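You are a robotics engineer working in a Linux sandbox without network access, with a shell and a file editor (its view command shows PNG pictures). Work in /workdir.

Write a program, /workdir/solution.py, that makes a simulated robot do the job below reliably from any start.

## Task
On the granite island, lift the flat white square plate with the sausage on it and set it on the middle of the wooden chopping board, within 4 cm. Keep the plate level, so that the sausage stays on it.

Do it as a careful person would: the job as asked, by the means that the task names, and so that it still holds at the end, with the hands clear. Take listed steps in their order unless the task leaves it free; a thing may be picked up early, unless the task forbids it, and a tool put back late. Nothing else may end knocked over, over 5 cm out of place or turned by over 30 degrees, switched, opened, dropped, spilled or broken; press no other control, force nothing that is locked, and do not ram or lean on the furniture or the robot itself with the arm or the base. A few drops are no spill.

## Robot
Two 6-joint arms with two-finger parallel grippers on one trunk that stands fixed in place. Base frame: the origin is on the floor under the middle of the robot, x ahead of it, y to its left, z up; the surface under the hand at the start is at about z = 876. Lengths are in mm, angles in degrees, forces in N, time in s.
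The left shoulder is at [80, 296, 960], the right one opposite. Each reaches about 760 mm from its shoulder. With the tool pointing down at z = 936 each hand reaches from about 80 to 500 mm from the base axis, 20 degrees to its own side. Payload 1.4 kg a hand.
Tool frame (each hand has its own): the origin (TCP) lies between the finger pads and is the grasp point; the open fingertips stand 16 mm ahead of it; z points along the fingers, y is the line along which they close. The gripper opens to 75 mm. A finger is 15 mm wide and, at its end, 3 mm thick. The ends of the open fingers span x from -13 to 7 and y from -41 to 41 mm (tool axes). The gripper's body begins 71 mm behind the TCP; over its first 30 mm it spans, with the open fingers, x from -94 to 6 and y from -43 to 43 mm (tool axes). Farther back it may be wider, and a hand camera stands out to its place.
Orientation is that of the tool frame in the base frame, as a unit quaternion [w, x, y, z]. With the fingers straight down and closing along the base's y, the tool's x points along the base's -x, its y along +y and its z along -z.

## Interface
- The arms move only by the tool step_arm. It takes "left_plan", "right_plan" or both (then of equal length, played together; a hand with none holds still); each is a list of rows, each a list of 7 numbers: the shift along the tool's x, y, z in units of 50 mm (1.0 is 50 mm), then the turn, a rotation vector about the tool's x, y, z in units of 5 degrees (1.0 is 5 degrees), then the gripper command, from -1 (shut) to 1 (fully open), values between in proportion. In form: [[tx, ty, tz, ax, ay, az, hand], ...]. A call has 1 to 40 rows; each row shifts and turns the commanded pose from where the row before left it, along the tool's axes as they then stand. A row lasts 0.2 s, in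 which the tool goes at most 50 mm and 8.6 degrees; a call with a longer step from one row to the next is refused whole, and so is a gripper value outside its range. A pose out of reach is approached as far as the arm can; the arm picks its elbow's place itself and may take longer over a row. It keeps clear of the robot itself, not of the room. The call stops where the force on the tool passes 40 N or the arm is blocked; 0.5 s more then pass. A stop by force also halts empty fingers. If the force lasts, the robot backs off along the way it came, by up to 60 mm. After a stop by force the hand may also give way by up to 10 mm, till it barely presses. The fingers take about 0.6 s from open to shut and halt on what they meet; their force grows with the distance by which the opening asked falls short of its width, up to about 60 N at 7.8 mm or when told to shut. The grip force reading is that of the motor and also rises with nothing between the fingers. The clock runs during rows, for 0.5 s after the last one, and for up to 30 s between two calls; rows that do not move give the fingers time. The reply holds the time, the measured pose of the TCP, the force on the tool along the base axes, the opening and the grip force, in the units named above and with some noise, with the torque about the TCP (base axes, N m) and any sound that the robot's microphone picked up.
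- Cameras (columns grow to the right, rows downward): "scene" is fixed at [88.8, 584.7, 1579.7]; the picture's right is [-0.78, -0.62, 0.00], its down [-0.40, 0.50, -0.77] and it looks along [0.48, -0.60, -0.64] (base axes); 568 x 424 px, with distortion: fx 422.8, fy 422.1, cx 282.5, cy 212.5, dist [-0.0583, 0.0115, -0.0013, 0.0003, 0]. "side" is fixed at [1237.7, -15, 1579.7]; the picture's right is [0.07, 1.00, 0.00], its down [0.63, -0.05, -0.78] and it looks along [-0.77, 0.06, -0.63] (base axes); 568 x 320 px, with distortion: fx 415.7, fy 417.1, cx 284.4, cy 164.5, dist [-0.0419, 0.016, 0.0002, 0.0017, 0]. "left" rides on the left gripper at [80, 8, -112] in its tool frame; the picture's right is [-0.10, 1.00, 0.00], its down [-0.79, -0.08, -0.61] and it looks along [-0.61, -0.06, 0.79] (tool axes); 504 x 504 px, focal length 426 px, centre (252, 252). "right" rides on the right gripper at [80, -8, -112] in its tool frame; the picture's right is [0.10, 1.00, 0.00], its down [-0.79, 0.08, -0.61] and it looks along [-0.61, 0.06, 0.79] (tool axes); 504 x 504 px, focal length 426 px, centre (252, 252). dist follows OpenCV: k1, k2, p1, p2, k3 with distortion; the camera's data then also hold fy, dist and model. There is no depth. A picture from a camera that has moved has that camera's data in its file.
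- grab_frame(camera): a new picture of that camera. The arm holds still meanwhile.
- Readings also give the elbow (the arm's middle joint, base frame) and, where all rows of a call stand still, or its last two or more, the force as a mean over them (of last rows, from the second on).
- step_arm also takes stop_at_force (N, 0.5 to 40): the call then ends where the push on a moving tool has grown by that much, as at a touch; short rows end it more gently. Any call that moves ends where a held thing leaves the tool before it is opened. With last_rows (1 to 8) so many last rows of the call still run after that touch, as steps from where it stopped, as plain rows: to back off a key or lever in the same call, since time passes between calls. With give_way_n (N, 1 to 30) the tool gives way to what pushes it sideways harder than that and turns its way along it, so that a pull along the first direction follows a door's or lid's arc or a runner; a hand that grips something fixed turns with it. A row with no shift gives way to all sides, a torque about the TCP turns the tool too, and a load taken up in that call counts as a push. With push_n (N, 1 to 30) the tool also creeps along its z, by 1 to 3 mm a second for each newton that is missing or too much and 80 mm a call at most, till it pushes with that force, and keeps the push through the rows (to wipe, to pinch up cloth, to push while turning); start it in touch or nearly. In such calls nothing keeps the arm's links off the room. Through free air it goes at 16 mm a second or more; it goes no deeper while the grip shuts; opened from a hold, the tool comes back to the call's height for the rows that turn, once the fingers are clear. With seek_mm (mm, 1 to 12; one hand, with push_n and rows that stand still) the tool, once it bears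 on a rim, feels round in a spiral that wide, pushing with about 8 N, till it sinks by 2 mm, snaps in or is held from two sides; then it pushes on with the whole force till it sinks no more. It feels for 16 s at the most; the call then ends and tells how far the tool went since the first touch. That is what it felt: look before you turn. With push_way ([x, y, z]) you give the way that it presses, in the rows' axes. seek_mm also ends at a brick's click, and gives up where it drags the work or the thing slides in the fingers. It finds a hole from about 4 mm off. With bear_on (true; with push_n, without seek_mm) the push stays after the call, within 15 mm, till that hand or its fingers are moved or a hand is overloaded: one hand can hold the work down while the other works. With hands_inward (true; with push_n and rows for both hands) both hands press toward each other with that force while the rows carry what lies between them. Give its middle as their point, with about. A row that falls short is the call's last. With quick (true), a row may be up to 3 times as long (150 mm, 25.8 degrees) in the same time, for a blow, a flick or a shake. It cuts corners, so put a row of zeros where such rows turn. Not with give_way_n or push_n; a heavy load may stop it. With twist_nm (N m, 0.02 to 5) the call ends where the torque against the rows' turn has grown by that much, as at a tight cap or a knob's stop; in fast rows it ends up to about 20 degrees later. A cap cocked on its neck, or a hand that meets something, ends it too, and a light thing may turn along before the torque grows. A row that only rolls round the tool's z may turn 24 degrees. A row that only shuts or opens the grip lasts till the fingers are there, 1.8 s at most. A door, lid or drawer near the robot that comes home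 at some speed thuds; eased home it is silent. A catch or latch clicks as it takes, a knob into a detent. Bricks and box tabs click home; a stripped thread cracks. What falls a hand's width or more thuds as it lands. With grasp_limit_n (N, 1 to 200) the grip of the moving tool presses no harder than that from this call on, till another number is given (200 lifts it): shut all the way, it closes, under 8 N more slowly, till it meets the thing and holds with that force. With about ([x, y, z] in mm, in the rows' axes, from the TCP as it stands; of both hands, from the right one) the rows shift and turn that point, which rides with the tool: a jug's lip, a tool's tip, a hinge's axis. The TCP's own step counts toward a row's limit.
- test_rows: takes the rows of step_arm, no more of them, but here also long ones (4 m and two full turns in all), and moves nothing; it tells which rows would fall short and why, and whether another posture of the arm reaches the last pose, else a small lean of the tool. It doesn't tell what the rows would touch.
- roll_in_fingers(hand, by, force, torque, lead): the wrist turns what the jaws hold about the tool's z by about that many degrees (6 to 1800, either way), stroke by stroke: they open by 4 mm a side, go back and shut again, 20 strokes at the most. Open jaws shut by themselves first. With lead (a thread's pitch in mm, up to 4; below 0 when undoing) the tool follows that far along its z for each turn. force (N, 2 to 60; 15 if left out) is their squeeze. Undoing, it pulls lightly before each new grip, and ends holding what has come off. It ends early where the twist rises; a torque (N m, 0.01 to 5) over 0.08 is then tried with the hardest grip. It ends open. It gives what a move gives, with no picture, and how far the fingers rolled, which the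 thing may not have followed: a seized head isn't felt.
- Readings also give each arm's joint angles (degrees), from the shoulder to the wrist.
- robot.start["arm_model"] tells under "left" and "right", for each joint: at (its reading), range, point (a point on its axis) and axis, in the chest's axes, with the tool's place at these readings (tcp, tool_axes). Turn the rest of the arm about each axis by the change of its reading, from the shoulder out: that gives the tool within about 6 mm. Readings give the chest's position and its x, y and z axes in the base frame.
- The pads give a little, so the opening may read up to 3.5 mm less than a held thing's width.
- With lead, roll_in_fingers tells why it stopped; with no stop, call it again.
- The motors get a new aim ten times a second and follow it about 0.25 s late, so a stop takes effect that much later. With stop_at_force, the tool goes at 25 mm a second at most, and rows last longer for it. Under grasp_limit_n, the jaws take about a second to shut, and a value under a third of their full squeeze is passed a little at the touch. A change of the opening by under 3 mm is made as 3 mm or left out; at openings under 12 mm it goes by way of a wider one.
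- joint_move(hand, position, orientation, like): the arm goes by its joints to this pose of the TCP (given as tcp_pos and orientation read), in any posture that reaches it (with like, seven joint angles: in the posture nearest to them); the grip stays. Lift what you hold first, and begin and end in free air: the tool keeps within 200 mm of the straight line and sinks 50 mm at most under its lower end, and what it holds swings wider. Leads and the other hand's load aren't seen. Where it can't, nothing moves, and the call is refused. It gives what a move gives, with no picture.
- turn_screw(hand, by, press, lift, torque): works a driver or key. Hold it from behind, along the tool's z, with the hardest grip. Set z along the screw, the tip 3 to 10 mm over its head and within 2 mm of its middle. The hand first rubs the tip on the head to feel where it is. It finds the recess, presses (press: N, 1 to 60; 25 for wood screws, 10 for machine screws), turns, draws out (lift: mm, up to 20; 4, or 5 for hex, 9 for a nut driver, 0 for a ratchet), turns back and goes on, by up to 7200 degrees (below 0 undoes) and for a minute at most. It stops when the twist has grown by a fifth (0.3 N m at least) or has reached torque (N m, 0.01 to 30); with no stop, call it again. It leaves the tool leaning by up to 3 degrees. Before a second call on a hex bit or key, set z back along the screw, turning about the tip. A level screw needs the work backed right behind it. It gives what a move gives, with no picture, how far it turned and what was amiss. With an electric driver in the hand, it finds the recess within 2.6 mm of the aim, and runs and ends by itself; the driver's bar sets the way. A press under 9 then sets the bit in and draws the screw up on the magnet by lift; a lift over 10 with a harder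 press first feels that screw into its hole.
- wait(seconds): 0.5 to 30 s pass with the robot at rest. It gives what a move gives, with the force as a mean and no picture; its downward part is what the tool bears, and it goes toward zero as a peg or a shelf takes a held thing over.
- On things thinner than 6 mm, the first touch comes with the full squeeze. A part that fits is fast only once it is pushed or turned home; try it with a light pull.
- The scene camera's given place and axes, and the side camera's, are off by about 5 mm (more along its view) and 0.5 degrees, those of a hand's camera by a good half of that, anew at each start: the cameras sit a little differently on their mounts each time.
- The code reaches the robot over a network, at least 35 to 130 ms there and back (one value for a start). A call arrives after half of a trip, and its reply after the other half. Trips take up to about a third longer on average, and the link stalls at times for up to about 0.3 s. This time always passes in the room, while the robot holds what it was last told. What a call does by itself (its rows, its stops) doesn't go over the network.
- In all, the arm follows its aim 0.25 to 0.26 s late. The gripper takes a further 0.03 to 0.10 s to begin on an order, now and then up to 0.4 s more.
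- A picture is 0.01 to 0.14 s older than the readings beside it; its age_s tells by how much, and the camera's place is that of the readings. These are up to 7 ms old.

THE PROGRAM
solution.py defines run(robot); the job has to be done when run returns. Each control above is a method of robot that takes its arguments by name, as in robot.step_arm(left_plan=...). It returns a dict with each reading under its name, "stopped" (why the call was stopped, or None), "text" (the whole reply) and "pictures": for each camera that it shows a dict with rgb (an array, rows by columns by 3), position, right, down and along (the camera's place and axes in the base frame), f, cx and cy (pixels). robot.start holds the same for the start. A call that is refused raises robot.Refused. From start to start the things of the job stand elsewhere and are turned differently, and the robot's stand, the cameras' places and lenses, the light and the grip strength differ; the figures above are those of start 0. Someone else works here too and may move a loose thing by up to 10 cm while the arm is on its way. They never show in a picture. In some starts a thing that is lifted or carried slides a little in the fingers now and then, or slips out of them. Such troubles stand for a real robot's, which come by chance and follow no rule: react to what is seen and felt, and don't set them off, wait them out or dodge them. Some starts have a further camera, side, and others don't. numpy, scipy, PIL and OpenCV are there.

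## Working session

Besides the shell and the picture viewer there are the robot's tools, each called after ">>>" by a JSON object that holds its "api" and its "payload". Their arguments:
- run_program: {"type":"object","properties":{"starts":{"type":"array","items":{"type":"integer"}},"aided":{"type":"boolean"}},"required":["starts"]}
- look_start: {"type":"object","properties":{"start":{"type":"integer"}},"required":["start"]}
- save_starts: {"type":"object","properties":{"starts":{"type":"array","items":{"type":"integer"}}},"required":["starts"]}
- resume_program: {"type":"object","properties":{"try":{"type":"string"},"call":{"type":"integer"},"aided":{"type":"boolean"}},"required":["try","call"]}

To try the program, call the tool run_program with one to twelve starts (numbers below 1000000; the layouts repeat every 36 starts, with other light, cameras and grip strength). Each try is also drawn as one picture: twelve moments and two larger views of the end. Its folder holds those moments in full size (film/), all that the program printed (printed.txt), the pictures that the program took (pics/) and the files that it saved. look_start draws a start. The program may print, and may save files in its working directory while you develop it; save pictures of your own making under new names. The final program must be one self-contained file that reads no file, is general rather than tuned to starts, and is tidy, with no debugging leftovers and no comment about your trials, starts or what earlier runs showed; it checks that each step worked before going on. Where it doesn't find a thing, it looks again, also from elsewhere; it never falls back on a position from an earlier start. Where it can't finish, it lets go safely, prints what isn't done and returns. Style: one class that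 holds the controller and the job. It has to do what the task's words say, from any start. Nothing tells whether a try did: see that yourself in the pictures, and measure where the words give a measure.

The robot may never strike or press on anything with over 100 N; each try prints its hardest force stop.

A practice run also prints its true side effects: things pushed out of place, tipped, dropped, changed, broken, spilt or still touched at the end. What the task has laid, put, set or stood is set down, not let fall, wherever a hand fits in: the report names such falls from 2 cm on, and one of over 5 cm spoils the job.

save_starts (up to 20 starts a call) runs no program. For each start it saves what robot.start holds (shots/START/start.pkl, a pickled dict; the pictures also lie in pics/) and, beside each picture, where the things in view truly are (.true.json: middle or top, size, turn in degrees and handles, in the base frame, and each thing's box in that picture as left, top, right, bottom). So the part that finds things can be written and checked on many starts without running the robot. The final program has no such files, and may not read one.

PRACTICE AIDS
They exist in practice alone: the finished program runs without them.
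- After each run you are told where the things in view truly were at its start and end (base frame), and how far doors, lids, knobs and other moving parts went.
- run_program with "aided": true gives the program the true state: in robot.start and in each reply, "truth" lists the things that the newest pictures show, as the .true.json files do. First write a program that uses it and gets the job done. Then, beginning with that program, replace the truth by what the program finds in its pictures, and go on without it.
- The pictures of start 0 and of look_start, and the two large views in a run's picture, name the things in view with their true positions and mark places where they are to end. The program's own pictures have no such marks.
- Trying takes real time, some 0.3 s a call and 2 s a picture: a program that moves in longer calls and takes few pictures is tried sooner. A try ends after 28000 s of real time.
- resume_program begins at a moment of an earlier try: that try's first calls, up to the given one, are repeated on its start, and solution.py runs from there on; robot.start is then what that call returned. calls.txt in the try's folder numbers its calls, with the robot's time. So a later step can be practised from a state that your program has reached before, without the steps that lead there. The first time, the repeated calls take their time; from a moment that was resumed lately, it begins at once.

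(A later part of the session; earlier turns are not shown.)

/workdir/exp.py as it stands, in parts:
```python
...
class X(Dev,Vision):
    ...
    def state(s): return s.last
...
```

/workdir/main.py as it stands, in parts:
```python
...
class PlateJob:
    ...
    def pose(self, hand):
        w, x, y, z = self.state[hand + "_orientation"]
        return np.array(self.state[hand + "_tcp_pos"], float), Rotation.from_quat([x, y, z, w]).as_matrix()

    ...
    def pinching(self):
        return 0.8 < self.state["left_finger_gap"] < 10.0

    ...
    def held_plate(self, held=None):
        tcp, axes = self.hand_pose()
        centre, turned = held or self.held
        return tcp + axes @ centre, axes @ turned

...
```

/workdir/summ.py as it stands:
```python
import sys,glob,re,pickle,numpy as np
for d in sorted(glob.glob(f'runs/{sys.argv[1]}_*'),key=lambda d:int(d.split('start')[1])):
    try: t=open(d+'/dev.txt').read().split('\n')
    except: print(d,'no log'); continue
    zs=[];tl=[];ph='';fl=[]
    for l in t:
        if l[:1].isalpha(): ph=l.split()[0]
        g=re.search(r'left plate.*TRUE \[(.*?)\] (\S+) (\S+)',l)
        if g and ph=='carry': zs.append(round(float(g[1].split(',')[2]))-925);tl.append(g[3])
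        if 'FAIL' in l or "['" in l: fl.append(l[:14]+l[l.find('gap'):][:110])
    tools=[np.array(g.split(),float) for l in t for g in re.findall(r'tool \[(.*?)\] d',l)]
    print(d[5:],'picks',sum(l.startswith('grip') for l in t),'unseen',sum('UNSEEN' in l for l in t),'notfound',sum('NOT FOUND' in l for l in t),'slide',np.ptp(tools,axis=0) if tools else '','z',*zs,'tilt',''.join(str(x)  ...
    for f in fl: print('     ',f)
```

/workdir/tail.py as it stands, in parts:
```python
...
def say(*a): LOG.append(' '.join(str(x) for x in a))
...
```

>>> {"api": "run_program", "payload": {"starts": [100,101,103,104,107,110], "aided": true}}

```text
start 100: the program ran to its end; ended at 84 s after 80 calls; force stops 0; side effects: none; picture: runs/026_start100/film.png
truly, at the start (base frame, mm): square plate middle [528.0, -37.0, 925.0], turned 90.0 degrees; board top [683.0, 341.0, 936.0], turned 5.0 degrees; onion middle [453.0, -224.0, 947.0], turned 109.0 degrees; onion middle [517.0, -280.0, 952.0], turned 89.0 degrees; spice dish middle [217.0, 510.0, 930.0], turned 90.0 degrees; square bowl middle [525.0, -431.0, 945.0], turned 84.0 degrees; bay leaf middle [242.0, 537.0, 935.0], turned 48.0 degrees; smoked sausage middle [526.0, -38.0, 934.0]; tomato middle [607.0, -198.0, 948.0]; bay leaf middle [206.0, 545.0, 936.0], turned 108.0 degrees; tomato middle [675.0, -310.0, 947.0]; utensil crock middle [340.0, 620.0, 994.0], turned 90.0 degrees; vegetable cupboard drawer middle [595.0, -17.0, 758.0], slid to 0.0 (shut 0.0, open 370.0); wooden board middle [683.0, 341.0, 925.0], turned 5.0 degrees
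truly, at the end (base frame, mm): square plate middle [680.0, 349.0, 947.0], turned 99.0 degrees; board top [683.0, 341.0, 936.0], turned 5.0 degrees; onion middle [453.0, -224.0, 947.0], turned 109.0 degrees; square bowl middle [525.0, -431.0, 945.0], turned 84.0 degrees; onion middle [517.0, -280.0, 952.0], turned 89.0 degrees; spice dish middle [217.0, 510.0, 930.0], turned 90.0 degrees; bay leaf middle [242.0, 537.0, 935.0], turned 48.0 degrees; bay leaf middle [206.0, 545.0, 936.0], turned 108.0 degrees; smoked sausage middle [679.0, 345.0, 956.0]; wooden board middle [683.0, 341.0, 925.0], turned 5.0 degrees; tomato middle [607.0, -198.0, 948.0]; utensil crock middle [340.0, 620.0, 994.0], turned 90.0 degrees; vegetable cupboard drawer middle [595.0, -17.0, 758.0], slid to 0.0 (shut 0.0, open 370.0); tomato middle [675.0, -310.0, 947.0]
truly, parts that move: vegetable cupboard drawer slides from 0 (shut) to 370 (open) mm: 0 at the start, 0 to 0 on the way, 0 at the end
wrong spot [622. 168. 936.] 49 beyond edge, yaw -3
Done: the plate stands 8 mm from the board's middle.

start 101: the program ran to its end; ended at 80 s after 82 calls; force stops 0; side effects: none; picture: runs/026_start101/film.png
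truly, at the start (base frame, mm): square plate middle [528.0, 13.0, 925.0], turned 90.0 degrees; board top [550.0, 360.0, 936.0], turned -130.0 degrees; spice dish middle [217.0, 560.0, 930.0], turned 90.0 degrees; bay leaf middle [242.0, 587.0, 935.0], turned 48.0 degrees; bay leaf middle [206.0, 595.0, 936.0], turned 108.0 degrees; onion middle [453.0, -174.0, 947.0], turned 109.0 degrees; onion middle [517.0, -230.0, 952.0], turned 89.0 degrees; utensil crock middle [340.0, 670.0, 994.0], turned 90.0 degrees; square bowl middle [525.0, -381.0, 945.0], turned 84.0 degrees; tomato middle [607.0, -148.0, 948.0]; wooden board middle [550.0, 360.0, 925.0], turned -130.0 degrees; smoked sausage middle [526.0, 12.0, 934.0]; tomato middle [675.0, -260.0, 947.0]; ladle middle [540.0, -605.0, 958.0], turned -178.0 degrees; vegetable cupboard drawer middle [595.0, 33.0, 758.0], slid to 0.0 (shut 0.0, open 370.0)
truly, at the end (base frame, mm): square plate middle [550.0, 364.0, 947.0], turned 100.0 degrees; board top [550.0, 360.0, 936.0], turned -130.0 degrees; smoked sausage middle [550.0, 360.0, 956.0]; square bowl middle [525.0, -381.0, 945.0], turned 84.0 degrees; wooden board middle [550.0, 360.0, 925.0], turned -130.0 degrees; ladle middle [540.0, -605.0, 958.0], turned -178.0 degrees; onion middle [453.0, -174.0, 947.0], turned 109.0 degrees; onion middle [517.0, -230.0, 952.0], turned 89.0 degrees; olive oil bottle middle [270.0, -750.0, 1058.0], turned 100.0 degrees; spice dish middle [217.0, 560.0, 930.0], turned 90.0 degrees; bay leaf middle [242.0, 587.0, 935.0], turned 48.0 degrees; vegetable cupboard drawer middle [595.0, 33.0, 758.0], slid to 0.0 (shut 0.0, open 370.0); bay leaf middle [206.0, 595.0, 936.0], turned 108.0 degrees; tomato middle [607.0, -148.0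, 948.0]
truly, parts that move: vegetable cupboard drawer slides from 0 (shut) to 370 (open) mm: 0 at the start, 0 to 0 on the way, 0 at the end
wrong spot [566. 104. 936.] 50 beyond edge, yaw 4
Done: the plate stands 5 mm from the board's middle.

start 103: the program ran to its end; ended at 90 s after 85 calls; force stops 0; side effects: none; picture: runs/026_start103/film.png
truly, at the start (base frame, mm): square plate middle [628.0, -137.0, 925.0], turned 90.0 degrees; board top [684.0, 207.0, 936.0], turned -107.0 degrees; onion middle [553.0, -324.0, 947.0], turned 109.0 degrees; spice dish middle [317.0, 410.0, 930.0], turned 90.0 degrees; bay leaf middle [342.0, 437.0, 935.0], turned 48.0 degrees; bay leaf middle [306.0, 445.0, 936.0], turned 108.0 degrees; onion middle [617.0, -380.0, 952.0], turned 89.0 degrees; smoked sausage middle [626.0, -138.0, 934.0]; tomato middle [707.0, -298.0, 948.0]; utensil crock middle [440.0, 520.0, 994.0], turned 90.0 degrees; square bowl middle [625.0, -531.0, 945.0], turned 84.0 degrees; vegetable cupboard drawer middle [695.0, -117.0, 758.0], slid to 0.0 (shut 0.0, open 370.0); wooden board middle [684.0, 207.0, 925.0], turned -107.0 degrees; tomato middle [775.0, -410.0, 947.0]
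truly, at the end (base frame, mm): square plate middle [685.0, 213.0, 947.0], turned 88.0 degrees; board top [684.0, 207.0, 936.0], turned -107.0 degrees; spice dish middle [317.0, 410.0, 930.0], turned 90.0 degrees; bay leaf middle [342.0, 437.0, 935.0], turned 48.0 degrees; bay leaf middle [306.0, 445.0, 936.0], turned 108.0 degrees; onion middle [553.0, -324.0, 947.0], turned 109.0 degrees; utensil crock middle [440.0, 520.0, 994.0], turned 90.0 degrees; smoked sausage middle [683.0, 211.0, 956.0]; wooden board middle [684.0, 207.0, 925.0], turned -107.0 degrees; onion middle [617.0, -380.0, 952.0], turned 89.0 degrees; square bowl middle [625.0, -531.0, 945.0], turned 84.0 degrees
truly, parts that move: vegetable cupboard drawer slides from 0 (shut) to 370 (open) mm: 0 at the start, 0 to 0 on the way, 0 at the end
wrong spot [642. -66. 936.] 87 beyond edge, yaw -13
Done: the plate stands 8 mm from the board's middle.

start 104: the program ran to its end; ended at 89 s after 93 calls; force stops 0; side effects: none; picture: runs/026_start104/film.png
truly, at the start (base frame, mm): square plate middle [528.0, -37.0, 925.0], turned 90.0 degrees; board top [765.0, 385.0, 936.0], turned 92.0 degrees; onion middle [453.0, -224.0, 947.0], turned 109.0 degrees; onion middle [517.0, -280.0, 952.0], turned 89.0 degrees; spice dish middle [217.0, 510.0, 930.0], turned 90.0 degrees; square bowl middle [525.0, -431.0, 945.0], turned 84.0 degrees; bay leaf middle [242.0, 537.0, 935.0], turned 48.0 degrees; smoked sausage middle [526.0, -38.0, 934.0]; tomato middle [607.0, -198.0, 948.0]; bay leaf middle [206.0, 545.0, 936.0], turned 108.0 degrees; tomato middle [675.0, -310.0, 947.0]; utensil crock middle [340.0, 620.0, 994.0], turned 90.0 degrees; vegetable cupboard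 drawer middle [595.0, -17.0, 758.0], slid to 0.0 (shut 0.0, open 370.0); ladle middle [540.0, -655.0, 958.0], turned -178.0 degrees
truly, at the end (base frame, mm): square plate middle [765.0, 387.0, 947.0], turned 102.0 degrees; board top [765.0, 385.0, 936.0], turned 92.0 degrees; onion middle [453.0, -224.0, 947.0], turned 109.0 degrees; square bowl middle [525.0, -431.0, 945.0], turned 84.0 degrees; onion middle [517.0, -280.0, 952.0], turned 89.0 degrees; ladle middle [540.0, -655.0, 958.0], turned -178.0 degrees; spice dish middle [217.0, 510.0, 930.0], turned 90.0 degrees; bay leaf middle [242.0, 537.0, 935.0], turned 48.0 degrees; bay leaf middle [206.0, 545.0, 936.0], turned 108.0 degrees; olive oil bottle middle [270.0, -800.0, 1058.0], turned 100.0 degrees; tomato middle [607.0, -198.0, 948.0]; utensil crock middle [340.0, 620.0, 994.0], turned 90.0 degrees; vegetable cupboard drawer middle [595.0, -17.0, 758.0], slid to 0.0 (shut 0.0, open 370.0); tomato middle [675.0, -310.0, 947.0]; lid middle [270.0, -800.0, 1195.0], turned 100.0 degrees
truly, parts that move: vegetable cupboard drawer slides from 0 (shut) to 370 (open) mm: 0 at the start, 0 to 0 on the way, 0 at the end
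wrong spot [636. 122. 936.] 79 beyond edge, yaw 12
Done: the plate stands 4 mm from the board's middle.

start 107: the program ran to its end; ended at 77 s after 71 calls; force stops 0; side effects: none; picture: runs/026_start107/film.png
truly, at the start (base frame, mm): square plate middle [528.0, -87.0, 925.0], turned 90.0 degrees; board top [700.0, 262.0, 936.0], turned 17.0 degrees; bay leaf middle [242.0, 487.0, 935.0], turned 48.0 degrees; spice dish middle [217.0, 460.0, 930.0], turned 90.0 degrees; bay leaf middle [206.0, 495.0, 936.0], turned 108.0 degrees; utensil crock middle [340.0, 570.0, 994.0], turned 90.0 degrees; onion middle [453.0, -274.0, 947.0], turned 109.0 degrees; onion middle [517.0, -330.0, 952.0], turned 89.0 degrees; square bowl middle [525.0, -481.0, 945.0], turned 84.0 degrees; smoked sausage middle [526.0, -88.0, 934.0]; tomato middle [607.0, -248.0, 948.0]; tomato middle [675.0, -360.0, 947.0]; vegetable cupboard drawer middle [595.0, -67.0, 758.0], slid to 0.0 (shut 0.0, open 370.0); wooden spoon middle [440.0, 810.0, 922.0], turned 94.0 degrees; ladle middle [540.0, -705.0, 958.0], turned -178.0 degrees
truly, at the end (base frame, mm): square plate middle [703.0, 260.0, 947.0], turned 91.0 degrees; board top [700.0, 262.0, 936.0], turned 17.0 degrees; onion middle [453.0, -274.0, 947.0], turned 109.0 degrees; onion middle [517.0, -330.0, 952.0], turned 89.0 degrees; square bowl middle [525.0, -481.0, 945.0], turned 84.0 degrees; spice dish middle [217.0, 460.0, 930.0], turned 90.0 degrees; bay leaf middle [242.0, 487.0, 935.0], turned 48.0 degrees; bay leaf middle [206.0, 495.0, 936.0], turned 108.0 degrees; utensil crock middle [340.0, 570.0, 994.0], turned 90.0 degrees; ladle middle [540.0, -705.0, 958.0], turned -178.0 degrees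; smoked sausage middle [703.0, 255.0, 956.0]; wooden board middle [700.0, 262.0, 925.0], turned 17.0 degrees; tomato middle [607.0, -248.0, 948.0]; tomato middle [675.0, -360.0, 947.0]
truly, parts that move: vegetable cupboard drawer slides from 0 (shut) to 370 (open) mm: 0 at the start, 0 to 0 on the way, 0 at the end
wrong spot [625.  81. 936.] 16 beyond edge, yaw 11
Done: the plate stands 5 mm from the board's middle.

start 110: the program ran to its end; ended at 81 s after 72 calls; force stops 0; side effects: none; picture: runs/026_start110/film.png
truly, at the start (base frame, mm): square plate middle [528.0, -37.0, 925.0], turned 90.0 degrees; board top [608.0, 313.0, 936.0], turned 9.0 degrees; onion middle [453.0, -224.0, 947.0], turned 109.0 degrees; onion middle [517.0, -280.0, 952.0], turned 89.0 degrees; spice dish middle [217.0, 510.0, 930.0], turned 90.0 degrees; square bowl middle [525.0, -431.0, 945.0], turned 84.0 degrees; bay leaf middle [242.0, 537.0, 935.0], turned 48.0 degrees; smoked sausage middle [526.0, -38.0, 934.0]; tomato middle [607.0, -198.0, 948.0]; wooden board middle [608.0, 313.0, 925.0], turned 9.0 degrees; bay leaf middle [206.0, 545.0, 936.0], turned 108.0 degrees; tomato middle [675.0, -310.0, 947.0]; utensil crock middle [340.0, 620.0, 994.0], turned 90.0 degrees; vegetable cupboard drawer middle [595.0, -17.0, 758.0], slid to 0.0 (shut 0.0, open 370.0); ladle middle [540.0, -655.0, 958.0], turned -178.0 degrees
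truly, at the end (base frame, mm): square plate middle [610.0, 312.0, 947.0], turned 96.0 degrees; board top [608.0, 313.0, 936.0], turned 9.0 degrees; onion middle [453.0, -224.0, 947.0], turned 109.0 degrees; square bowl middle [525.0, -431.0, 945.0], turned 84.0 degrees; onion middle [517.0, -280.0, 952.0], turned 89.0 degrees; smoked sausage middle [609.0, 310.0, 956.0]; wooden board middle [608.0, 313.0, 925.0], turned 9.0 degrees; spice dish middle [217.0, 510.0, 930.0], turned 90.0 degrees; ladle middle [540.0, -655.0, 958.0], turned -178.0 degrees; bay leaf middle [242.0, 537.0, 935.0], turned 48.0 degrees; bay leaf middle [206.0, 545.0, 936.0], turned 108.0 degrees; olive oil bottle middle [270.0, -800.0, 1058.0], turned 100.0 degrees; tomato middle [607.0, -198.0, 948.0]; utensil crock middle [340.0, 620.0, 994.0], turned 90.0 degrees; vegetable cupboard drawer middle [595.0, -17.0, 758.0], slid to 0.0 (shut 0.0, open 370.0); tomato middle [675.0, -310.0, 947.0]
truly, parts that move: vegetable cupboard drawer slides from 0 (shut) to 370 (open) mm: 0 at the start, 0 to 0 on the way, 0 at the end
wrong spot [589. 184. 936.] 2 beyond edge, yaw 21
Done: the plate stands 2 mm from the board's middle.
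```

```bash
cd /workdir && python summ.py 026; awk '/^let_go/{f=1} f' runs/026_start107/dev.txt | grep -v "board" | cut -c1-165 | head -60
```

```text
026_start100 picks 2 unseen 0 notfound 0 slide [4. 2. 3.] z 30 40 39 40 40 34 41 tilt 1000010
026_start101 picks 2 unseen 0 notfound 0 slide [3. 2. 1.] z 24 39 38 40 42 39 39 39 tilt 10111111
026_start103 picks 2 unseen 0 notfound 0 slide [13.  2.  2.] z 27 34 39 39 24 44 43 39 tilt 21113111
026_start104 picks 2 unseen 0 notfound 0 slide [4. 3. 2.] z 47 25 34 38 40 39 37 32 40 42 tilt 1121111111
026_start107 picks 2 unseen 0 notfound 0 slide [7. 5. 5.] z 28 39 38 38 42 tilt 10012
026_start110 picks 2 unseen 0 notfound 0 slide [2. 0. 2.] z 26 36 38 40 35 tilt 11111
let_go l t37.9 [537.  75. 944.] lag [-2.  1. -9.] trim-11 oz-3 [ 1.  1. -0.] Fz -2.1 gap 31.9 0.0  
withdraw l t39.7 [494.  59. 953.] lag [ 3. -2. -4.] trim-11 oz-3 [-0.  0. -0.] Fz -2.0 gap 31.9 0.1  
withdraw l t41.1 [ 472.   54. 1034.] lag [ 0. -2. -9.] trim-11 oz-3 [ 1.  1. -0.] Fz -1.7 gap 31.9 0.1  
go_to_lookout l t42.9 [ 331.  197. 1031.] lag [ 1. -3.  1.] trim-11 oz-3 [-1. -1.  0.] Fz 2.6 gap 31.9 0.0  
   #19 scene plate [632.  76. 946.] [13.9  2.5 13. ] s0.98 a0.98   TRUE [629.0, 93.0, 943.0] 104.0 15
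   #20 side plate [628.  75. 948.] [14.3  2.9 14.3] s0.97 a0.97   TRUE [629.0, 93.0, 943.0] 104.0 15
go_to_lookout l t44.6 [ 331.  198. 1031.] lag [ 1. -2.  1.] trim-11 oz-3 [-1. -1.  0.] Fz 1.9 gap 31.9 0.0  
grip (14, 0)
pick l t46.3 [ 461.  131. 1074.] lag [-4. -2.  0.] trim-11 oz-3 [-0.  0. -1.] Fz -4.0 gap 31.9 0.1  
   #21 left plate [627.  85. 950.] [14.2  4.3 14.3] s0.61 a0.93  tool [-72.   4. 199.] TRUE [629.0, 93.0, 943.0] 104.0 15
pick l t48.2 [501.  57. 989.] lag [-2.  1.  0.] trim-11 oz-10 [-1.  0.  0.] Fz -1.3 gap 31.9 0.0  
   #22 left plate [629.  71. 948.] [13.9  2.  13.3] s0.42 a0.92  tool [ -9.  38. 133.] TRUE [629.0, 93.0, 943.0] 104.0 15
pick l t49.3 [508.  55. 971.] lag [ 1. -3.  6.] trim-11 oz-9 [-1. -1.  0.] Fz 2.2 gap 31.9 0.1  
pick l t50.1 [504.  59. 960.] lag [-0. -2. -0.] trim-11 oz-9 [ 0. -0.  0.] Fz 0.1 gap 31.9 0.0  
pick l t50.8 [505.  60. 959.] lag [-0. -1. -7.] trim-11 oz-9 [ 1.  0. -0.] Fz -1.8 gap 31.9 0.0  
   #23 left plate [630.  77. 947.] [14.2  2.9 13.7] s0.41 a0.92  tool [  2.  59. 117.] TRUE [629.0, 93.0, 943.0] 104.0 15
pick l t52.6 [537.  67. 967.] lag [-6. -3. -2.] trim-11 oz-9 [ 0.  1. -0.] Fz -1.4 gap 31.9 0.8  
pick l t53.4 [543.  69. 964.] lag [-6. -2.  0.] trim-11 oz-9 [-0.  1. -0.] Fz -0.5 gap 31.9 0.2  
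   #24 left plate [633.  75. 948.] [13.8  3.  15.1] s0.28 a0.85  tool [-2. 39. 87.] TRUE [636.0, 91.0, 942.0] 104.0 15
pick l t55.7 [544.  69. 955.] lag [-2. -4.  1.] trim-11 oz-11 [-1.  1. -1.] Fz 1.6 gap 2.8 60.1  
   #25 left plate [631.  72. 947.] [13.9  2.7 12.8] s0.17 a0.53 INVALID tool [-3. 46. 81.] d[-0.2 -0.1 -2.3] TRUE [644.0, 89.0, 943.0] 104.0 15
carry l t58.6 [547.  65. 980.] lag [ -7.  -4. -47.] trim0 oz-11 [ 4.  8. -3.] Fz -4.7 gap 2.8 60.4  
   #26 left plate [637.  66. 975.] [ 0.4  1.6 10.8] s0.20 a0.60  tool [-6. 49. 84.] d[ 0.8  1.4 -1.6] TRUE [647.0, 80.0, 967.0] 103.0 2
   #27 scene plate [646.  70. 977.] [-0.7  2.8 13. ] s0.80 a1.00   TRUE [647.0, 80.0, 967.0] 103.0 2
   #28 side plate [645.  68. 976.] [-0.3  2.7 13.3] s0.86 a1.00   TRUE [647.0, 80.0, 967.0] 103.0 2
set_down l t66.6 [602. 264. 952.] lag [ 0. -1. -5.] trim0 oz-7 [-0.  1. -0.] Fz -0.9 gap 2.8 60.1  
set_down l t67.8 [602. 264. 950.] lag [ 0. -1.  6.] trim3 oz-7 [-0.  0. -0.] Fz 4.2 gap 2.8 59.9  
   #29 left plate [703. 251. 952.] [-0.7  0.5  0.7] s0.24 a0.71  tool [-2. 50. 85.] d[0.3 1.6 0.4] TRUE [703.0, 260.0, 948.0] 91.0 1
   #30 scene plate [704. 248. 955.] [-1.  -0.4  1.3] s0.80 a1.00   TRUE [703.0, 260.0, 948.0] 91.0 1
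   #31 side plate [701. 246. 955.] [-0.6 -0.3  1.5] s0.87 a1.00   TRUE [703.0, 260.0, 948.0] 91.0 1
let_go l t71.0 [607. 263. 959.] lag [ 2. -0.  2.] trim3 oz-5 [-0. -1. -0.] Fz -1.2 gap 31.6 0.1  
withdraw l t72.8 [559. 261. 959.] lag [ 4. -0. -1.] trim3 oz-5 [-0. -0. -0.] Fz -0.5 gap 31.6 0.0  
withdraw l t74.2 [ 535.  261. 1037.] lag [  0.   1. -10.] trim3 oz-5 [-0.  1. -0.] Fz -2.6 gap 31.6 0.1  
go_to_lookout l t76.2 [ 332.  198. 1027.] lag [ 2. -2. -3.] trim3 oz-5 [-0.  0. -0.] Fz -1.6 gap 31.6 0.0  
   #32 scene plate [707. 246. 950.] [-1.1 -0.2  1.2] s1.00 a1.00   TRUE [703.0, 260.0, 947.0] 91.0 0
   #33 side plate [701. 245. 953.] [-0.8  0.3  1.4] s1.00 a1.00   TRUE [703.0, 260.0, 947.0] 91.0 0
```

```bash
cd /workdir && cat > tail_slip.py <<'EOF'

import os
class Dist(Dev):
    n = 0
    rng = np.random.default_rng(int.from_bytes(os.urandom(4), 'little'))
    at = rng.integers(2, 5)
    limit = rng.choice([2, 6, 12, 20])
    def haul(s, *g, **k):
        ok = super().haul(*g, **k)
        s.n += 1
        if s.n == s.at:
            r = s.robot.step_arm(left_plan=[[0.] * 6 + [-1.]] * 5, grasp_limit_n=float(s.limit))
            print('weak', s.n, s.limit, r['stopped'], r['left_finger_gap'], r['left_grasp_force'])
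            s.state = s.robot.step_arm(left_plan=[[0.] * 6 + [-1.]] * 5, grasp_limit_n=200)
            say('SLIP', s.state['left_finger_gap'], s.state['stopped'], s.pose('left')[0] - s.command['left'][0], [l for l in (r['text'] + s.state['text']).split('\n') if 'sound' in l or 'thud' in l])
            if r['stopped'] or s.state['stopped']: s.command['left'] = s.pose('left')
        return ok
Dev = Dist
EOF
cat main.py tail.py tail_slip.py > solution.py; python -c "import solution"
```

```text
(no output)
```

>>> {"api": "run_program", "payload": {"starts": [100,101,103,104,110], "aided": true}}

```text
start 100: the program ran to its end; ended at 57 s after 52 calls; force stops 0; side effects: none; picture: runs/027_start100/film.png
truly, at the start (base frame, mm): square plate middle [528.0, -37.0, 925.0], turned 90.0 degrees; board top [683.0, 341.0, 936.0], turned 5.0 degrees; onion middle [453.0, -224.0, 947.0], turned 109.0 degrees; onion middle [517.0, -280.0, 952.0], turned 89.0 degrees; spice dish middle [217.0, 510.0, 930.0], turned 90.0 degrees; square bowl middle [525.0, -431.0, 945.0], turned 84.0 degrees; bay leaf middle [242.0, 537.0, 935.0], turned 48.0 degrees; smoked sausage middle [526.0, -38.0, 934.0]; tomato middle [607.0, -198.0, 948.0]; bay leaf middle [206.0, 545.0, 936.0], turned 108.0 degrees; tomato middle [675.0, -310.0, 947.0]; utensil crock middle [340.0, 620.0, 994.0], turned 90.0 degrees; vegetable cupboard drawer middle [595.0, -17.0, 758.0], slid to 0.0 (shut 0.0, open 370.0); wooden board middle [683.0, 341.0, 925.0], turned 5.0 degrees
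truly, at the end (base frame, mm): square plate middle [680.0, 348.0, 947.0], turned 100.0 degrees; board top [683.0, 341.0, 936.0], turned 5.0 degrees; onion middle [453.0, -224.0, 947.0], turned 109.0 degrees; square bowl middle [525.0, -431.0, 945.0], turned 84.0 degrees; onion middle [517.0, -280.0, 952.0], turned 89.0 degrees; spice dish middle [217.0, 510.0, 930.0], turned 90.0 degrees; bay leaf middle [242.0, 537.0, 935.0], turned 48.0 degrees; bay leaf middle [206.0, 545.0, 936.0], turned 108.0 degrees; smoked sausage middle [678.0, 349.0, 955.0]; wooden board middle [683.0, 341.0, 925.0], turned 5.0 degrees; tomato middle [607.0, -198.0, 948.0]; utensil crock middle [340.0, 620.0, 994.0], turned 90.0 degrees; vegetable cupboard drawer middle [595.0, -17.0, 758.0], slid to 0.0 (shut 0.0, open 370.0); tomato middle [675.0, -310.0, 947.0]
truly, parts that move: vegetable cupboard drawer slides from 0 (shut) to 370 (open) mm: 0 at the start, 0 to 0 on the way, 0 at the end
weak 4 2 None 10.9 6.2
Done: the plate stands 7 mm from the board's middle.

start 101: the program ran to its end; ended at 50 s after 50 calls; force stops 0; side effects: none; picture: runs/027_start101/film.png
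truly, at the start (base frame, mm): square plate middle [528.0, 13.0, 925.0], turned 90.0 degrees; board top [550.0, 360.0, 936.0], turned -130.0 degrees; spice dish middle [217.0, 560.0, 930.0], turned 90.0 degrees; bay leaf middle [242.0, 587.0, 935.0], turned 48.0 degrees; bay leaf middle [206.0, 595.0, 936.0], turned 108.0 degrees; onion middle [453.0, -174.0, 947.0], turned 109.0 degrees; onion middle [517.0, -230.0, 952.0], turned 89.0 degrees; utensil crock middle [340.0, 670.0, 994.0], turned 90.0 degrees; square bowl middle [525.0, -381.0, 945.0], turned 84.0 degrees; tomato middle [607.0, -148.0, 948.0]; wooden board middle [550.0, 360.0, 925.0], turned -130.0 degrees; smoked sausage middle [526.0, 12.0, 934.0]; tomato middle [675.0, -260.0, 947.0]; ladle middle [540.0, -605.0, 958.0], turned -178.0 degrees; vegetable cupboard drawer middle [595.0, 33.0, 758.0], slid to 0.0 (shut 0.0, open 370.0)
truly, at the end (base frame, mm): square plate middle [552.0, 365.0, 947.0], turned 101.0 degrees; board top [550.0, 360.0, 936.0], turned -130.0 degrees; smoked sausage middle [550.0, 364.0, 956.0]; square bowl middle [525.0, -381.0, 945.0], turned 84.0 degrees; wooden board middle [550.0, 360.0, 925.0], turned -130.0 degrees; ladle middle [540.0, -605.0, 958.0], turned -178.0 degrees; onion middle [453.0, -174.0, 947.0], turned 109.0 degrees; onion middle [517.0, -230.0, 952.0], turned 89.0 degrees; olive oil bottle middle [270.0, -750.0, 1058.0], turned 100.0 degrees; spice dish middle [217.0, 560.0, 930.0], turned 90.0 degrees; bay leaf middle [242.0, 587.0, 935.0], turned 48.0 degrees; vegetable cupboard drawer middle [595.0, 33.0, 758.0], slid to 0.0 (shut 0.0, open 370.0); bay leaf middle [206.0, 595.0, 936.0], turned 108.0 degrees; tomato middle [607.0, -148.0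, 948.0]
truly, parts that move: vegetable cupboard drawer slides from 0 (shut) to 370 (open) mm: 0 at the start, 0 to 0 on the way, 0 at the end
weak 3 20 None 3.5 22.6
Done: the plate stands 5 mm from the board's middle.

start 103: the program ran to its end; ended at 55 s after 50 calls; force stops 0; side effects: none; picture: runs/027_start103/film.png
truly, at the start (base frame, mm): square plate middle [628.0, -137.0, 925.0], turned 90.0 degrees; board top [684.0, 207.0, 936.0], turned -107.0 degrees; onion middle [553.0, -324.0, 947.0], turned 109.0 degrees; spice dish middle [317.0, 410.0, 930.0], turned 90.0 degrees; bay leaf middle [342.0, 437.0, 935.0], turned 48.0 degrees; bay leaf middle [306.0, 445.0, 936.0], turned 108.0 degrees; onion middle [617.0, -380.0, 952.0], turned 89.0 degrees; smoked sausage middle [626.0, -138.0, 934.0]; tomato middle [707.0, -298.0, 948.0]; utensil crock middle [440.0, 520.0, 994.0], turned 90.0 degrees; square bowl middle [625.0, -531.0, 945.0], turned 84.0 degrees; vegetable cupboard drawer middle [695.0, -117.0, 758.0], slid to 0.0 (shut 0.0, open 370.0); wooden board middle [684.0, 207.0, 925.0], turned -107.0 degrees; tomato middle [775.0, -410.0, 947.0]
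truly, at the end (base frame, mm): square plate middle [684.0, 210.0, 947.0], turned 97.0 degrees; board top [684.0, 207.0, 936.0], turned -107.0 degrees; spice dish middle [317.0, 410.0, 930.0], turned 90.0 degrees; bay leaf middle [342.0, 437.0, 935.0], turned 48.0 degrees; bay leaf middle [306.0, 445.0, 936.0], turned 108.0 degrees; onion middle [553.0, -324.0, 947.0], turned 109.0 degrees; utensil crock middle [440.0, 520.0, 994.0], turned 90.0 degrees; smoked sausage middle [683.0, 208.0, 956.0]; wooden board middle [684.0, 207.0, 925.0], turned -107.0 degrees; onion middle [617.0, -380.0, 952.0], turned 89.0 degrees; square bowl middle [625.0, -531.0, 945.0], turned 84.0 degrees
truly, parts that move: vegetable cupboard drawer slides from 0 (shut) to 370 (open) mm: 0 at the start, 0 to 0 on the way, 0 at the end
weak 4 12 None 4.7 12.8
Done: the plate stands 5 mm from the board's middle.

start 104: the program ran to its end; ended at 58 s after 60 calls; force stops 0; side effects: none; picture: runs/027_start104/film.png
truly, at the start (base frame, mm): square plate middle [528.0, -37.0, 925.0], turned 90.0 degrees; board top [765.0, 385.0, 936.0], turned 92.0 degrees; onion middle [453.0, -224.0, 947.0], turned 109.0 degrees; onion middle [517.0, -280.0, 952.0], turned 89.0 degrees; spice dish middle [217.0, 510.0, 930.0], turned 90.0 degrees; square bowl middle [525.0, -431.0, 945.0], turned 84.0 degrees; bay leaf middle [242.0, 537.0, 935.0], turned 48.0 degrees; smoked sausage middle [526.0, -38.0, 934.0]; tomato middle [607.0, -198.0, 948.0]; bay leaf middle [206.0, 545.0, 936.0], turned 108.0 degrees; tomato middle [675.0, -310.0, 947.0]; utensil crock middle [340.0, 620.0, 994.0], turned 90.0 degrees; vegetable cupboard drawer middle [595.0, -17.0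, 758.0], slid to 0.0 (shut 0.0, open 370.0); ladle middle [540.0, -655.0, 958.0], turned -178.0 degrees
truly, at the end (base frame, mm): square plate middle [764.0, 391.0, 947.0], turned 101.0 degrees; board top [765.0, 385.0, 936.0], turned 92.0 degrees; onion middle [453.0, -224.0, 947.0], turned 109.0 degrees; square bowl middle [525.0, -431.0, 945.0], turned 84.0 degrees; onion middle [517.0, -280.0, 952.0], turned 89.0 degrees; ladle middle [540.0, -655.0, 958.0], turned -178.0 degrees; spice dish middle [217.0, 510.0, 930.0], turned 90.0 degrees; bay leaf middle [242.0, 537.0, 935.0], turned 48.0 degrees; bay leaf middle [206.0, 545.0, 936.0], turned 108.0 degrees; olive oil bottle middle [270.0, -800.0, 1058.0], turned 100.0 degrees; tomato middle [607.0, -198.0, 948.0]; utensil crock middle [340.0, 620.0, 994.0], turned 90.0 degrees; vegetable cupboard drawer middle [595.0, -17.0, 758.0], slid to 0.0 (shut 0.0, open 370.0); tomato middle [675.0, -310.0, 947.0]; lid middle [270.0, -800.0, 1195.0], turned 100.0 degrees
truly, parts that move: vegetable cupboard drawer slides from 0 (shut) to 370 (open) mm: 0 at the start, 0 to 0 on the way, 0 at the end
weak 3 12 None 4.4 12.9
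Done: the plate stands 10 mm from the board's middle.

start 110: the program ran to its end; ended at 56 s after 52 calls; force stops 0; side effects: none; picture: runs/027_start110/film.png
truly, at the start (base frame, mm): square plate middle [528.0, -37.0, 925.0], turned 90.0 degrees; board top [608.0, 313.0, 936.0], turned 9.0 degrees; onion middle [453.0, -224.0, 947.0], turned 109.0 degrees; onion middle [517.0, -280.0, 952.0], turned 89.0 degrees; spice dish middle [217.0, 510.0, 930.0], turned 90.0 degrees; square bowl middle [525.0, -431.0, 945.0], turned 84.0 degrees; bay leaf middle [242.0, 537.0, 935.0], turned 48.0 degrees; smoked sausage middle [526.0, -38.0, 934.0]; tomato middle [607.0, -198.0, 948.0]; wooden board middle [608.0, 313.0, 925.0], turned 9.0 degrees; bay leaf middle [206.0, 545.0, 936.0], turned 108.0 degrees; tomato middle [675.0, -310.0, 947.0]; utensil crock middle [340.0, 620.0, 994.0], turned 90.0 degrees; vegetable cupboard drawer middle [595.0, -17.0, 758.0], slid to 0.0 (shut 0.0, open 370.0); ladle middle [540.0, -655.0, 958.0], turned -178.0 degrees
truly, at the end (base frame, mm): square plate middle [612.0, 314.0, 947.0], turned 96.0 degrees; board top [608.0, 313.0, 936.0], turned 9.0 degrees; onion middle [453.0, -224.0, 947.0], turned 109.0 degrees; square bowl middle [525.0, -431.0, 945.0], turned 84.0 degrees; onion middle [517.0, -280.0, 952.0], turned 89.0 degrees; wooden board middle [608.0, 313.0, 925.0], turned 9.0 degrees; smoked sausage middle [619.0, 311.0, 956.0]; spice dish middle [217.0, 510.0, 930.0], turned 90.0 degrees; ladle middle [540.0, -655.0, 958.0], turned -178.0 degrees; bay leaf middle [242.0, 537.0, 935.0], turned 48.0 degrees; bay leaf middle [206.0, 545.0, 936.0], turned 108.0 degrees; olive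 oil bottle middle [270.0, -800.0, 1058.0], turned 100.0 degrees; tomato middle [607.0, -198.0, 948.0]; utensil crock middle [340.0, 620.0, 994.0], turned 90.0 degrees; vegetable cupboard drawer middle [595.0, -17.0, 758.0], slid to 0.0 (shut 0.0, open 370.0); tomato middle [675.0, -310.0, 947.0]
truly, parts that move: vegetable cupboard drawer slides from 0 (shut) to 370 (open) mm: 0 at the start, 0 to 0 on the way, 0 at the end
weak 4 20 None 3.6 21.7
Done: the plate stands 2 mm from the board's middle.
```

```bash
cd /workdir && python summ.py 027; cat > tail_slip.py <<'EOF'

import os
class Dist(Dev):
    n = 0
    rng = np.random.default_rng(int.from_bytes(os.urandom(4), 'little'))
    at = rng.integers(2, 6)
    back = rng.choice([10, 20, 35])
    def haul(s, *g, **k):
        s.n += 1
        if s.n == s.at:
            p, R = s.command['left']; d = -s.back * s.held_plate()[1][:, 0]
            row = list(d @ R / 50) + [0., 0., 0.]
            s.state = r = s.robot.step_arm(left_plan=[[0.] * 6 + [-.75], row + [-.75], [0.] * 6 + [-1.], [0.] * 6 + [-1.], [0.] * 6 + [-1.]])
            s.command['left'] = p + d, R
            print('slip', s.n, s.back, r['stopped'], r['left_finger_gap'], r['left_grasp_force'])
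            say('SLIP', s.state['left_finger_gap'], s.state['stopped'], s.pose('left')[0] - s.command['left'][0], [l for l in r['text'].split('\n') if 'sound' in l or 'thud' in l])
            if r['stopped'] or not s.pinching(): s.command['left'] = s.pose('left'); return False
            return True
        return super().haul(*g, **k)
Dev = Dist
EOF
cat main.py tail.py tail_slip.py > solution.py; python -c "import solution"
```

```text
027_start100 picks 1 unseen 0 notfound 0 slide [2. 2. 0.] z 27 41 40 41 tilt 1101
027_start101 picks 1 unseen 0 notfound 0 slide [1. 1. 1.] z 24 39 40 40 tilt 2110
027_start103 picks 1 unseen 0 notfound 0 slide [1. 2. 1.] z 32 33 39 tilt 111
027_start104 picks 1 unseen 0 notfound 0 slide [1. 1. 0.] z 24 41 41 42 40 44 tilt 210111
027_start110 picks 1 unseen 0 notfound 0 slide [3. 2. 3.] z 45 24 35 36 tilt 1210
```

>>> {"api": "run_program", "payload": {"starts": [100,101,103,104,110], "aided": true}}

```text
start 100: the program ran to its end; ended at 59 s after 55 calls; force stops 0; side effects: none; picture: runs/028_start100/film.png
truly, at the start (base frame, mm): square plate middle [528.0, -37.0, 925.0], turned 90.0 degrees; board top [683.0, 341.0, 936.0], turned 5.0 degrees; onion middle [453.0, -224.0, 947.0], turned 109.0 degrees; onion middle [517.0, -280.0, 952.0], turned 89.0 degrees; spice dish middle [217.0, 510.0, 930.0], turned 90.0 degrees; square bowl middle [525.0, -431.0, 945.0], turned 84.0 degrees; bay leaf middle [242.0, 537.0, 935.0], turned 48.0 degrees; smoked sausage middle [526.0, -38.0, 934.0]; tomato middle [607.0, -198.0, 948.0]; bay leaf middle [206.0, 545.0, 936.0], turned 108.0 degrees; tomato middle [675.0, -310.0, 947.0]; utensil crock middle [340.0, 620.0, 994.0], turned 90.0 degrees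; vegetable cupboard drawer middle [595.0, -17.0, 758.0], slid to 0.0 (shut 0.0, open 370.0); wooden board middle [683.0, 341.0, 925.0], turned 5.0 degrees
truly, at the end (base frame, mm): square plate middle [680.0, 349.0, 947.0], turned 100.0 degrees; board top [683.0, 341.0, 936.0], turned 5.0 degrees; onion middle [453.0, -224.0, 947.0], turned 109.0 degrees; square bowl middle [525.0, -431.0, 945.0], turned 84.0 degrees; onion middle [517.0, -280.0, 952.0], turned 89.0 degrees; spice dish middle [217.0, 510.0, 930.0], turned 90.0 degrees; bay leaf middle [242.0, 537.0, 935.0], turned 48.0 degrees; bay leaf middle [206.0, 545.0, 936.0], turned 108.0 degrees; smoked sausage middle [685.0, 350.0, 956.0]; wooden board middle [683.0, 341.0, 925.0], turned 5.0 degrees; tomato middle [607.0, -198.0, 948.0]; utensil crock middle [340.0, 620.0, 994.0], turned 90.0 degrees; vegetable cupboard drawer middle [595.0, -17.0, 758.0], slid to 0.0 (shut 0.0, open 370.0); tomato middle [675.0, -310.0, 947.0]
truly, parts that move: vegetable cupboard drawer slides from 0 (shut) to 370 (open) mm: 0 at the start, 0 to 0 on the way, 0 at the end
slip 4 35 None 2.9 51.5
Done: the plate stands 7 mm from the board's middle.

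start 101: the program ran to its end; ended at 51 s after 53 calls; force stops 0; side effects: none; picture: runs/028_start101/film.png
truly, at the start (base frame, mm): square plate middle [528.0, 13.0, 925.0], turned 90.0 degrees; board top [550.0, 360.0, 936.0], turned -130.0 degrees; spice dish middle [217.0, 560.0, 930.0], turned 90.0 degrees; bay leaf middle [242.0, 587.0, 935.0], turned 48.0 degrees; bay leaf middle [206.0, 595.0, 936.0], turned 108.0 degrees; onion middle [453.0, -174.0, 947.0], turned 109.0 degrees; onion middle [517.0, -230.0, 952.0], turned 89.0 degrees; utensil crock middle [340.0, 670.0, 994.0], turned 90.0 degrees; square bowl middle [525.0, -381.0, 945.0], turned 84.0 degrees; tomato middle [607.0, -148.0, 948.0]; wooden board middle [550.0, 360.0, 925.0], turned -130.0 degrees; smoked sausage middle [526.0, 12.0, 934.0]; tomato middle [675.0, -260.0, 947.0]; ladle middle [540.0, -605.0, 958.0], turned -178.0 degrees; vegetable cupboard drawer middle [595.0, 33.0, 758.0], slid to 0.0 (shut 0.0, open 370.0)
truly, at the end (base frame, mm): square plate middle [553.0, 364.0, 947.0], turned 101.0 degrees; board top [550.0, 360.0, 936.0], turned -130.0 degrees; square bowl middle [525.0, -381.0, 945.0], turned 84.0 degrees; smoked sausage middle [555.0, 364.0, 955.0]; wooden board middle [550.0, 360.0, 925.0], turned -130.0 degrees; ladle middle [540.0, -605.0, 958.0], turned -178.0 degrees; onion middle [453.0, -174.0, 947.0], turned 109.0 degrees; onion middle [517.0, -230.0, 952.0], turned 89.0 degrees; olive oil bottle middle [270.0, -750.0, 1058.0], turned 100.0 degrees; spice dish middle [217.0, 560.0, 930.0], turned 90.0 degrees; bay leaf middle [242.0, 587.0, 935.0], turned 48.0 degrees; vegetable cupboard drawer middle [595.0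, 33.0, 758.0], slid to 0.0 (shut 0.0, open 370.0); bay leaf middle [206.0, 595.0, 936.0], turned 108.0 degrees; tomato middle [607.0, -148.0, 948.0]
truly, parts that move: vegetable cupboard drawer slides from 0 (shut) to 370 (open) mm: 0 at the start, 0 to 0 on the way, 0 at the end
slip 3 20 None 3.8 20.0
Done: the plate stands 3 mm from the board's middle.

start 103: the program ran to its end; ended at 72 s after 61 calls; force stops 0; side effects: none; picture: runs/028_start103/film.png
truly, at the start (base frame, mm): square plate middle [628.0, -137.0, 925.0], turned 90.0 degrees; board top [684.0, 207.0, 936.0], turned -107.0 degrees; onion middle [553.0, -324.0, 947.0], turned 109.0 degrees; spice dish middle [317.0, 410.0, 930.0], turned 90.0 degrees; bay leaf middle [342.0, 437.0, 935.0], turned 48.0 degrees; bay leaf middle [306.0, 445.0, 936.0], turned 108.0 degrees; onion middle [617.0, -380.0, 952.0], turned 89.0 degrees; smoked sausage middle [626.0, -138.0, 934.0]; tomato middle [707.0, -298.0, 948.0]; utensil crock middle [440.0, 520.0, 994.0], turned 90.0 degrees; square bowl middle [625.0, -531.0, 945.0], turned 84.0 degrees; vegetable cupboard drawer middle [695.0, -117.0, 758.0], slid to 0.0 (shut 0.0, open 370.0); wooden board middle [684.0, 207.0, 925.0], turned -107.0 degrees; tomato middle [775.0, -410.0, 947.0]
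truly, at the end (base frame, mm): square plate middle [687.0, 211.0, 947.0], turned 101.0 degrees; board top [684.0, 207.0, 936.0], turned -107.0 degrees; spice dish middle [317.0, 410.0, 930.0], turned 90.0 degrees; bay leaf middle [342.0, 437.0, 935.0], turned 48.0 degrees; bay leaf middle [306.0, 445.0, 936.0], turned 108.0 degrees; onion middle [553.0, -324.0, 947.0], turned 109.0 degrees; utensil crock middle [440.0, 520.0, 994.0], turned 90.0 degrees; smoked sausage middle [676.0, 212.0, 955.0]; wooden board middle [684.0, 207.0, 925.0], turned -107.0 degrees; onion middle [617.0, -380.0, 952.0], turned 89.0 degrees; square bowl middle [625.0, -531.0, 945.0], turned 84.0 degrees
truly, parts that move: vegetable cupboard drawer slides from 0 (shut) to 370 (open) mm: 0 at the start, 0 to 0 on the way, 0 at the end
slip 3 20 None 8.6 11.2
Done: the plate stands 6 mm from the board's middle.

start 104: the program ran to its end; ended at 61 s after 58 calls; force stops 0; side effects: none; picture: runs/028_start104/film.png
truly, at the start (base frame, mm): square plate middle [528.0, -37.0, 925.0], turned 90.0 degrees; board top [765.0, 385.0, 936.0], turned 92.0 degrees; onion middle [453.0, -224.0, 947.0], turned 109.0 degrees; onion middle [517.0, -280.0, 952.0], turned 89.0 degrees; spice dish middle [217.0, 510.0, 930.0], turned 90.0 degrees; square bowl middle [525.0, -431.0, 945.0], turned 84.0 degrees; bay leaf middle [242.0, 537.0, 935.0], turned 48.0 degrees; smoked sausage middle [526.0, -38.0, 934.0]; tomato middle [607.0, -198.0, 948.0]; bay leaf middle [206.0, 545.0, 936.0], turned 108.0 degrees; tomato middle [675.0, -310.0, 947.0]; utensil crock middle [340.0, 620.0, 994.0], turned 90.0 degrees; vegetable cupboard drawer middle [595.0, -17.0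, 758.0], slid to 0.0 (shut 0.0, open 370.0); ladle middle [540.0, -655.0, 958.0], turned -178.0 degrees
truly, at the end (base frame, mm): square plate middle [764.0, 392.0, 947.0], turned 101.0 degrees; board top [765.0, 385.0, 936.0], turned 92.0 degrees; onion middle [453.0, -224.0, 947.0], turned 109.0 degrees; square bowl middle [525.0, -431.0, 945.0], turned 84.0 degrees; onion middle [517.0, -280.0, 952.0], turned 89.0 degrees; ladle middle [540.0, -655.0, 958.0], turned -178.0 degrees; spice dish middle [217.0, 510.0, 930.0], turned 90.0 degrees; bay leaf middle [242.0, 537.0, 935.0], turned 48.0 degrees; bay leaf middle [206.0, 545.0, 936.0], turned 108.0 degrees; olive oil bottle middle [270.0, -800.0, 1058.0], turned 100.0 degrees; tomato middle [607.0, -198.0, 948.0]; utensil crock middle [340.0, 620.0, 994.0], turned 90.0 degrees; tomato middle [675.0, -310.0, 947.0]; vegetable cupboard drawer middle [595.0, -17.0, 758.0], slid to 0.0 (shut 0.0, open 370.0); lid middle [270.0, -800.0, 1195.0], turned 100.0 degrees
truly, parts that move: vegetable cupboard drawer slides from 0 (shut) to 370 (open) mm: 0 at the start, 0 to 0 on the way, 0 at the end
slip 2 35 None 3.6 22.3
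Done: the plate stands 10 mm from the board's middle.

start 110: the program ran to its end; ended at 67 s after 58 calls; force stops 0; side effects: sausage tipped; picture: runs/028_start110/film.png
truly, at the start (base frame, mm): square plate middle [528.0, -37.0, 925.0], turned 90.0 degrees; board top [608.0, 313.0, 936.0], turned 9.0 degrees; onion middle [453.0, -224.0, 947.0], turned 109.0 degrees; onion middle [517.0, -280.0, 952.0], turned 89.0 degrees; spice dish middle [217.0, 510.0, 930.0], turned 90.0 degrees; square bowl middle [525.0, -431.0, 945.0], turned 84.0 degrees; bay leaf middle [242.0, 537.0, 935.0], turned 48.0 degrees; smoked sausage middle [526.0, -38.0, 934.0]; tomato middle [607.0, -198.0, 948.0]; wooden board middle [608.0, 313.0, 925.0], turned 9.0 degrees; bay leaf middle [206.0, 545.0, 936.0], turned 108.0 degrees; tomato middle [675.0, -310.0, 947.0]; utensil crock middle [340.0, 620.0, 994.0], turned 90.0 degrees; vegetable cupboard drawer middle [595.0, -17.0, 758.0], slid to 0.0 (shut 0.0, open 370.0); ladle middle [540.0, -655.0, 958.0], turned -178.0 degrees
truly, at the end (base frame, mm): square plate middle [611.0, 314.0, 947.0], turned 99.0 degrees; board top [608.0, 313.0, 936.0], turned 9.0 degrees; onion middle [453.0, -224.0, 947.0], turned 109.0 degrees; square bowl middle [525.0, -431.0, 945.0], turned 84.0 degrees; onion middle [517.0, -280.0, 952.0], turned 89.0 degrees; wooden board middle [608.0, 313.0, 925.0], turned 9.0 degrees; smoked sausage middle [606.0, 342.0, 957.0]; spice dish middle [217.0, 510.0, 930.0], turned 90.0 degrees; ladle middle [540.0, -655.0, 958.0], turned -178.0 degrees; bay leaf middle [242.0, 537.0, 935.0], turned 48.0 degrees; bay leaf middle [206.0, 545.0, 936.0], turned 108.0 degrees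; olive oil bottle middle [270.0, -800.0, 1058.0], turned 100.0 degrees; tomato middle [607.0, -198.0, 948.0]; utensil crock middle [340.0, 620.0, 994.0], turned 90.0 degrees; vegetable cupboard drawer middle [595.0, -17.0, 758.0], slid to 0.0 (shut 0.0, open 370.0); tomato middle [675.0, -310.0, 947.0]
truly, parts that move: vegetable cupboard drawer slides from 0 (shut) to 370 (open) mm: 0 at the start, 0 to 0 on the way, 0 at the end
slip 2 10 None 8.6 13.4
Done: the plate stands 1 mm from the board's middle.
```

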